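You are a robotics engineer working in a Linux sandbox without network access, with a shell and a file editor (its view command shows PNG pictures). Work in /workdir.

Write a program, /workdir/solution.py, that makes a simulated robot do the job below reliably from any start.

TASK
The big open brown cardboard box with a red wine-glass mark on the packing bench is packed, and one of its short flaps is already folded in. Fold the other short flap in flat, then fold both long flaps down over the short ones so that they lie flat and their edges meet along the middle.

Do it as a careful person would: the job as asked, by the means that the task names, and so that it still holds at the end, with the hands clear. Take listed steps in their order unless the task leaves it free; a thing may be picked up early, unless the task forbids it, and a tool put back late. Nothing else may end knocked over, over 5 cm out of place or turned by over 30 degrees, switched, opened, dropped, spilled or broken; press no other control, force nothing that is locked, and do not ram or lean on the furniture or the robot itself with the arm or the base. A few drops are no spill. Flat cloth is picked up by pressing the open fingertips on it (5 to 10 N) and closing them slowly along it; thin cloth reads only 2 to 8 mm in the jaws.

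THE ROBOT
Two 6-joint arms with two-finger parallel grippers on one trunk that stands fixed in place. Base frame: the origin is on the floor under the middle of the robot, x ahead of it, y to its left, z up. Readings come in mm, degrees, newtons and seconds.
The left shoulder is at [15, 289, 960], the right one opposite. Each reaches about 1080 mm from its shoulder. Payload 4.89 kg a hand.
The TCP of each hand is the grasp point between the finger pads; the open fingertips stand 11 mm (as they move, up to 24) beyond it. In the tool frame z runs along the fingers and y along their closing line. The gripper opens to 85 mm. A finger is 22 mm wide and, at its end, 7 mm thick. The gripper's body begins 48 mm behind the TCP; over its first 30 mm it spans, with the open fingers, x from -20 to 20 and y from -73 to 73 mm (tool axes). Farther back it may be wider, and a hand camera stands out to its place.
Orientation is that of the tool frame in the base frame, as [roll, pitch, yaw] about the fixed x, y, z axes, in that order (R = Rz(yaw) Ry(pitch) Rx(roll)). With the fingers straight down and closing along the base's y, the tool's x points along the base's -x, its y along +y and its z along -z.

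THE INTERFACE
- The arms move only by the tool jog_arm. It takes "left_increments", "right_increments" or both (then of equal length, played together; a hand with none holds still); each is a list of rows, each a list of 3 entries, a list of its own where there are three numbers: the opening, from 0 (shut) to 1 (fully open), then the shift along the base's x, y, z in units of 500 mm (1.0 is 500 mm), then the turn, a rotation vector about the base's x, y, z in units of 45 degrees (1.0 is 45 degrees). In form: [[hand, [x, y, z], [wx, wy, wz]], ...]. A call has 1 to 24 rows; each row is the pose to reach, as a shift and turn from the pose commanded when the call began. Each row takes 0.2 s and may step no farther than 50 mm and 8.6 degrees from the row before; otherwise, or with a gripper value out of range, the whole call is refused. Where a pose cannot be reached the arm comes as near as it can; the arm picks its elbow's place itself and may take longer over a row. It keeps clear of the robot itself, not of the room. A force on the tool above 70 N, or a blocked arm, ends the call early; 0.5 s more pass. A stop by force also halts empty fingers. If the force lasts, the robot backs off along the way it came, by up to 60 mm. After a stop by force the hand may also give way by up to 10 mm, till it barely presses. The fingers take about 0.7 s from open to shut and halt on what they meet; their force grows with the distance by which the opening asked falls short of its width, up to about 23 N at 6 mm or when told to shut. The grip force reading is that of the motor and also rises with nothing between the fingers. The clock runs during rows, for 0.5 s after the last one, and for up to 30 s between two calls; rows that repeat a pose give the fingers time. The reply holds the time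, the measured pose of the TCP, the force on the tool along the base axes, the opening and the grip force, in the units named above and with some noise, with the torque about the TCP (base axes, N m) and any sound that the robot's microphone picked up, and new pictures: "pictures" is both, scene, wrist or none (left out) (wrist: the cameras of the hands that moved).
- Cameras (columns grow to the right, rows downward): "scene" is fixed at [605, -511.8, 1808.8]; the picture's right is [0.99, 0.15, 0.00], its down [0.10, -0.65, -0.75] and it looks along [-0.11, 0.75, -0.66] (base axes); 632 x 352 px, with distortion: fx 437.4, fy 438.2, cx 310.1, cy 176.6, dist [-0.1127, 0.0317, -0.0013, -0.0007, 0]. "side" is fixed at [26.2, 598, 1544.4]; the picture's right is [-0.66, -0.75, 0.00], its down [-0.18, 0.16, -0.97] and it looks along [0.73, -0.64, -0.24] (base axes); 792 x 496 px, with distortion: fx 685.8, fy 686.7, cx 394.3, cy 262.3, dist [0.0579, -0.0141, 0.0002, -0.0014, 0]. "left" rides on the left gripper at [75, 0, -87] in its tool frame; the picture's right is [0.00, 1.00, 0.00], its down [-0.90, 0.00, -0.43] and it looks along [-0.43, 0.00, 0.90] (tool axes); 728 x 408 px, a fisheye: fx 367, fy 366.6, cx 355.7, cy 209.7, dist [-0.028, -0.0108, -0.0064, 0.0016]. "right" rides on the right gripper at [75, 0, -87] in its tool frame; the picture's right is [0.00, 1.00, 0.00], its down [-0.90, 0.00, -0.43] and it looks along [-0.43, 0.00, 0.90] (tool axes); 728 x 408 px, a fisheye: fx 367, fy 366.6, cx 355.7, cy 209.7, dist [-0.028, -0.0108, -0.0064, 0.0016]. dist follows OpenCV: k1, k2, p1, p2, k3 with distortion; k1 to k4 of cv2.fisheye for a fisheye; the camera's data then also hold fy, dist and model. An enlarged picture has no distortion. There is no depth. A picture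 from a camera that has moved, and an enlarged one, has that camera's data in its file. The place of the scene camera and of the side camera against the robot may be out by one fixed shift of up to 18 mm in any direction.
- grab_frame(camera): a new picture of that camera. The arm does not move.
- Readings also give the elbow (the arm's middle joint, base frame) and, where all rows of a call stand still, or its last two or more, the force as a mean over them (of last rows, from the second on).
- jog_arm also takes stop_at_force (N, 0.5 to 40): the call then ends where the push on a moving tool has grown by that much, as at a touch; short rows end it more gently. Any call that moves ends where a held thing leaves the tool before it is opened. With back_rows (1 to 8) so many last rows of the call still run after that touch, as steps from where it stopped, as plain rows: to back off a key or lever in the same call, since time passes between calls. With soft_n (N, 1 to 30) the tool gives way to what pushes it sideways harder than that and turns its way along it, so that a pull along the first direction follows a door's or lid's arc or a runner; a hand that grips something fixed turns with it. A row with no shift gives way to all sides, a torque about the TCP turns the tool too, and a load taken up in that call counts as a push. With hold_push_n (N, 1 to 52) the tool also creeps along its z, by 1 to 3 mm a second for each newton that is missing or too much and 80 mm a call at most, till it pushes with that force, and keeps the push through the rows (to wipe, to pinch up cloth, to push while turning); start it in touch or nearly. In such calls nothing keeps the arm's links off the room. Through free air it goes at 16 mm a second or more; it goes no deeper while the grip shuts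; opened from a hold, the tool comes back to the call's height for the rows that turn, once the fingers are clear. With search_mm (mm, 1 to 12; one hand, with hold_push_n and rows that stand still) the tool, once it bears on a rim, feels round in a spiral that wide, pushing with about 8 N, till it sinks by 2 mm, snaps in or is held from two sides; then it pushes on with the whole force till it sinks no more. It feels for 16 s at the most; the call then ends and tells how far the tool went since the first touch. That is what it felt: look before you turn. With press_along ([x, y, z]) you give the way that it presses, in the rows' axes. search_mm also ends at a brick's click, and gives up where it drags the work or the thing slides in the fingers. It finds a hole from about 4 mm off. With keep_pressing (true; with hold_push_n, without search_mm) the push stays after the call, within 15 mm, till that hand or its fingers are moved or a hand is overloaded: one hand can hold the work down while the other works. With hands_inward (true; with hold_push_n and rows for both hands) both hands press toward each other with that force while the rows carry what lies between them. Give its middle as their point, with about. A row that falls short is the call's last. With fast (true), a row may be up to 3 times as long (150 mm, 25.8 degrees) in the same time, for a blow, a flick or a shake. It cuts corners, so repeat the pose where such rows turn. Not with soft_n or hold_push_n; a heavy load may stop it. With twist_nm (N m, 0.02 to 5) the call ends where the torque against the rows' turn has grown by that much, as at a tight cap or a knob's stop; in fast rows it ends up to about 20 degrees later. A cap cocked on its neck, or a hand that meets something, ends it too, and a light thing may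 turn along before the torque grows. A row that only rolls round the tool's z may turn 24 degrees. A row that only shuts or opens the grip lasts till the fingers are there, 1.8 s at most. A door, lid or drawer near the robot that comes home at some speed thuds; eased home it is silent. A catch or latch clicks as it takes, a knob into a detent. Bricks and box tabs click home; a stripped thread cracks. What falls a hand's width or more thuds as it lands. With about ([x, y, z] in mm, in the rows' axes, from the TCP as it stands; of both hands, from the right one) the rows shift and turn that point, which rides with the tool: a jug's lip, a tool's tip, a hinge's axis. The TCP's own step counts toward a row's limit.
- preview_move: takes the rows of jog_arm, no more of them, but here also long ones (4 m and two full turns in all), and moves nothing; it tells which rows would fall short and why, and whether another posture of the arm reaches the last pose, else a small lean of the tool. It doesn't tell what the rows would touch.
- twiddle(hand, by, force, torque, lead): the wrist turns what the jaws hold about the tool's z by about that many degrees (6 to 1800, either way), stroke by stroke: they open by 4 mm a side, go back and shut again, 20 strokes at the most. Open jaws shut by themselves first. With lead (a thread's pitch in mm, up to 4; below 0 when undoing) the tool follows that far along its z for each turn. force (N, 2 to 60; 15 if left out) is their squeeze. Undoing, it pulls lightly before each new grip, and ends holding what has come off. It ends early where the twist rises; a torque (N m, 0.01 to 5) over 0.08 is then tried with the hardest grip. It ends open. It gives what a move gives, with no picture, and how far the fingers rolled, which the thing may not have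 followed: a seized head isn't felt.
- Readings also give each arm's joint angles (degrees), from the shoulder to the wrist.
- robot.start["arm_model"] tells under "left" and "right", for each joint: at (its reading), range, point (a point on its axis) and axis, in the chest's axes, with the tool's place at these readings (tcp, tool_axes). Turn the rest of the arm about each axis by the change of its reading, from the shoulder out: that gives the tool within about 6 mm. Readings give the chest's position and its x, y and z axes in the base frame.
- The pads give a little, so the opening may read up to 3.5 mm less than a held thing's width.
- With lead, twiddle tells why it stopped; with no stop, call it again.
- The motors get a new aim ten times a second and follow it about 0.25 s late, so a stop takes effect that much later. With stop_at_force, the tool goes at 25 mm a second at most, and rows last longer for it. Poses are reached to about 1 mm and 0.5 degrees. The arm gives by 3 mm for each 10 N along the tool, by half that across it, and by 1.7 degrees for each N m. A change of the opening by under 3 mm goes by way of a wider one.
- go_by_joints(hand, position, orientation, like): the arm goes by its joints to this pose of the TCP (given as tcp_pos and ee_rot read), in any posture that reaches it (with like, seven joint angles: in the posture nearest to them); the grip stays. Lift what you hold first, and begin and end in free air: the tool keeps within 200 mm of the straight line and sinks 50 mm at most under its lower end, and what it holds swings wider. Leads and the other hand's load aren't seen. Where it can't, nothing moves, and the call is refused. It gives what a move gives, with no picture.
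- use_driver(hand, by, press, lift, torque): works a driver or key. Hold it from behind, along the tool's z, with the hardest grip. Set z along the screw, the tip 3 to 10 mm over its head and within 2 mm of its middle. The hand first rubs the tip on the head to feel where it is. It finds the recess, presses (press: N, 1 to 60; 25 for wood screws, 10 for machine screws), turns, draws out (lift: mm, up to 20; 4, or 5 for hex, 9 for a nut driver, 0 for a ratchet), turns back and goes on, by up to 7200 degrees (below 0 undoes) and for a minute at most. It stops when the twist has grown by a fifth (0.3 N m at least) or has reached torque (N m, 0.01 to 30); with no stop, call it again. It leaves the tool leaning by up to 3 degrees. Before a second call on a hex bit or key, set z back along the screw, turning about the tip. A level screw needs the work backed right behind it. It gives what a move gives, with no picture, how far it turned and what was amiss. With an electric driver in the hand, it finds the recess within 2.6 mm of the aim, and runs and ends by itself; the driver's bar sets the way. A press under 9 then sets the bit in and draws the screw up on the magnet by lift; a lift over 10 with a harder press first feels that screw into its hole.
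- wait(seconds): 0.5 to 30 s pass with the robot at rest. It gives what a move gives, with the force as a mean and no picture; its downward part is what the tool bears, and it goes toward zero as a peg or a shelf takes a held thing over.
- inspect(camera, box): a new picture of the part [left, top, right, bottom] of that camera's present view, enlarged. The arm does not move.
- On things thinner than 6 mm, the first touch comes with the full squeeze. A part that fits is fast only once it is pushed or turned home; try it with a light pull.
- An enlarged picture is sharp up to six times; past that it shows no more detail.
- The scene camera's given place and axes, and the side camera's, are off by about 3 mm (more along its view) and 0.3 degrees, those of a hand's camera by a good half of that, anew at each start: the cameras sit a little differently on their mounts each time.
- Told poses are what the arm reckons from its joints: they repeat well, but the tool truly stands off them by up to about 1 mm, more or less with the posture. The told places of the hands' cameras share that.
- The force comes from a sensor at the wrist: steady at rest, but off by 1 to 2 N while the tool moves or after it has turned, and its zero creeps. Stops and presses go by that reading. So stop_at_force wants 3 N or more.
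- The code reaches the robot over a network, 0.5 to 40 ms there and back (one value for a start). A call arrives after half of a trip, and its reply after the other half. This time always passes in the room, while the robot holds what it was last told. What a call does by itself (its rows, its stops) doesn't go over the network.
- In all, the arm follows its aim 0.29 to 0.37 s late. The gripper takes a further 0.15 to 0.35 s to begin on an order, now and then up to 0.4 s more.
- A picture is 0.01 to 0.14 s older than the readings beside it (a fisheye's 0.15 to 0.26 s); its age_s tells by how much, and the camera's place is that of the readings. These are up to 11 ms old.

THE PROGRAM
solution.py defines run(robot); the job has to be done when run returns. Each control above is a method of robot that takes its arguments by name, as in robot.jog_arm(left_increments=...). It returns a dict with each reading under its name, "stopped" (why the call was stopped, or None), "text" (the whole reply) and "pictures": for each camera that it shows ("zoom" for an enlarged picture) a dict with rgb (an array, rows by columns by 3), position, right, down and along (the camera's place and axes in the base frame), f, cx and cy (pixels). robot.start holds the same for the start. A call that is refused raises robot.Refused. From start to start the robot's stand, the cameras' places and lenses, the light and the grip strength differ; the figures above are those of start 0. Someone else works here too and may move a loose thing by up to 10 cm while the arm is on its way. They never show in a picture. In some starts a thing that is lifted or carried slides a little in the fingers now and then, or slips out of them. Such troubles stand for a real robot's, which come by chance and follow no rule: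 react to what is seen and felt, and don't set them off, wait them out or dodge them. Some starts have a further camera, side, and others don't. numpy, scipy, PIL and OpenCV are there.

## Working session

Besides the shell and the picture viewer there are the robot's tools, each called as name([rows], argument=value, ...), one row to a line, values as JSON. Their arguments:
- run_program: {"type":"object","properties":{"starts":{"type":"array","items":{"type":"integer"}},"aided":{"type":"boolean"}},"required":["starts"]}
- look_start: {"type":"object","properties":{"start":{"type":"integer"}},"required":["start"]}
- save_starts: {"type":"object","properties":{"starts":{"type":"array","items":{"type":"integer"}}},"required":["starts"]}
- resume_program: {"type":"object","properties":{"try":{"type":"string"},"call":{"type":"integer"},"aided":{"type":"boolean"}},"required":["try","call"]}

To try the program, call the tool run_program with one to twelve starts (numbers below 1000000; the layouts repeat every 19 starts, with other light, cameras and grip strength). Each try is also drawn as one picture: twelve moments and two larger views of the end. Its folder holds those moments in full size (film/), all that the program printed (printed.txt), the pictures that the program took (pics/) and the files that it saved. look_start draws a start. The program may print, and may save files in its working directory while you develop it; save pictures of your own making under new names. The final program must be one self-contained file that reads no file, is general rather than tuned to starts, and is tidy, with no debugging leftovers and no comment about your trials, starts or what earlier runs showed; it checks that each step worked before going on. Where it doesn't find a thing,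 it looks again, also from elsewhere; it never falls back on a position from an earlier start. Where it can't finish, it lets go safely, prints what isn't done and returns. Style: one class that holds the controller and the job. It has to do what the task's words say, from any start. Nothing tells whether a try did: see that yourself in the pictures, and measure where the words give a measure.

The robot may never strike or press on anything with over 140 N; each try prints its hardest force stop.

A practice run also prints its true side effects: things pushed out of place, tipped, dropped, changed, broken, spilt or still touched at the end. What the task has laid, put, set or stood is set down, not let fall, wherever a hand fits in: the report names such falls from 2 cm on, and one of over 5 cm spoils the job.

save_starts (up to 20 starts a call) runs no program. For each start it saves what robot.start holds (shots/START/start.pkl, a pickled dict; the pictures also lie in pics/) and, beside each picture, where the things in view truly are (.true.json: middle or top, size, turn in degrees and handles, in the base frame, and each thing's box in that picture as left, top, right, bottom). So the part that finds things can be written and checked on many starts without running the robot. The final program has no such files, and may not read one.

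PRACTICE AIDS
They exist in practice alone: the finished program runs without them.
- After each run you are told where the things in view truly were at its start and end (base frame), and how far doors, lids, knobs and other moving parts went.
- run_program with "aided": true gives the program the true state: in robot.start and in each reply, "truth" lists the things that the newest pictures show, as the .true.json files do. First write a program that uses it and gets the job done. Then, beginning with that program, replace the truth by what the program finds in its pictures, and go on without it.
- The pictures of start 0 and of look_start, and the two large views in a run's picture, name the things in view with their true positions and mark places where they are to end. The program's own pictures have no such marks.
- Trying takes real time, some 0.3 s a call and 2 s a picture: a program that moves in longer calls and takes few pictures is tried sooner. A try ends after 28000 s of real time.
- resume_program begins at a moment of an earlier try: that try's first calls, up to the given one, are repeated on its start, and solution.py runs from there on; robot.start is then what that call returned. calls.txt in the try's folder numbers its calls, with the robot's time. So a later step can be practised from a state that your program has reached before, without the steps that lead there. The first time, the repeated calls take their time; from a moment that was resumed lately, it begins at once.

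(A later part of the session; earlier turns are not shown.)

View /workdir/runs/014_start760009/film.png

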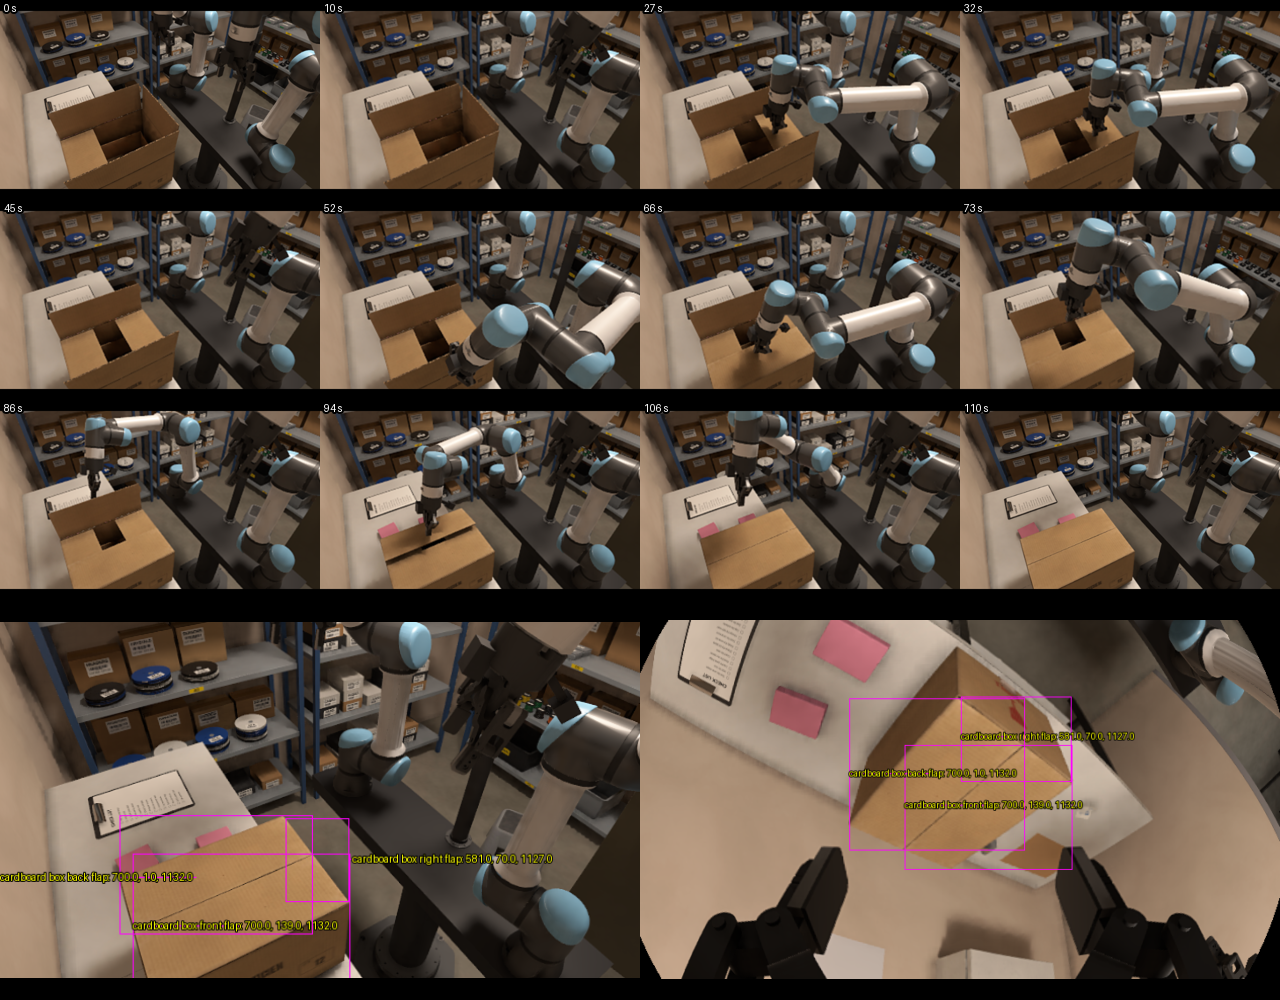

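```bash
cd /workdir; md5sum solution.py; grep -nE "open\(|truth|pickle|imwrite|save" solution.py
```

```text
e6e03a1a3b79a43171b40ed78dfdff93  solution.py
```

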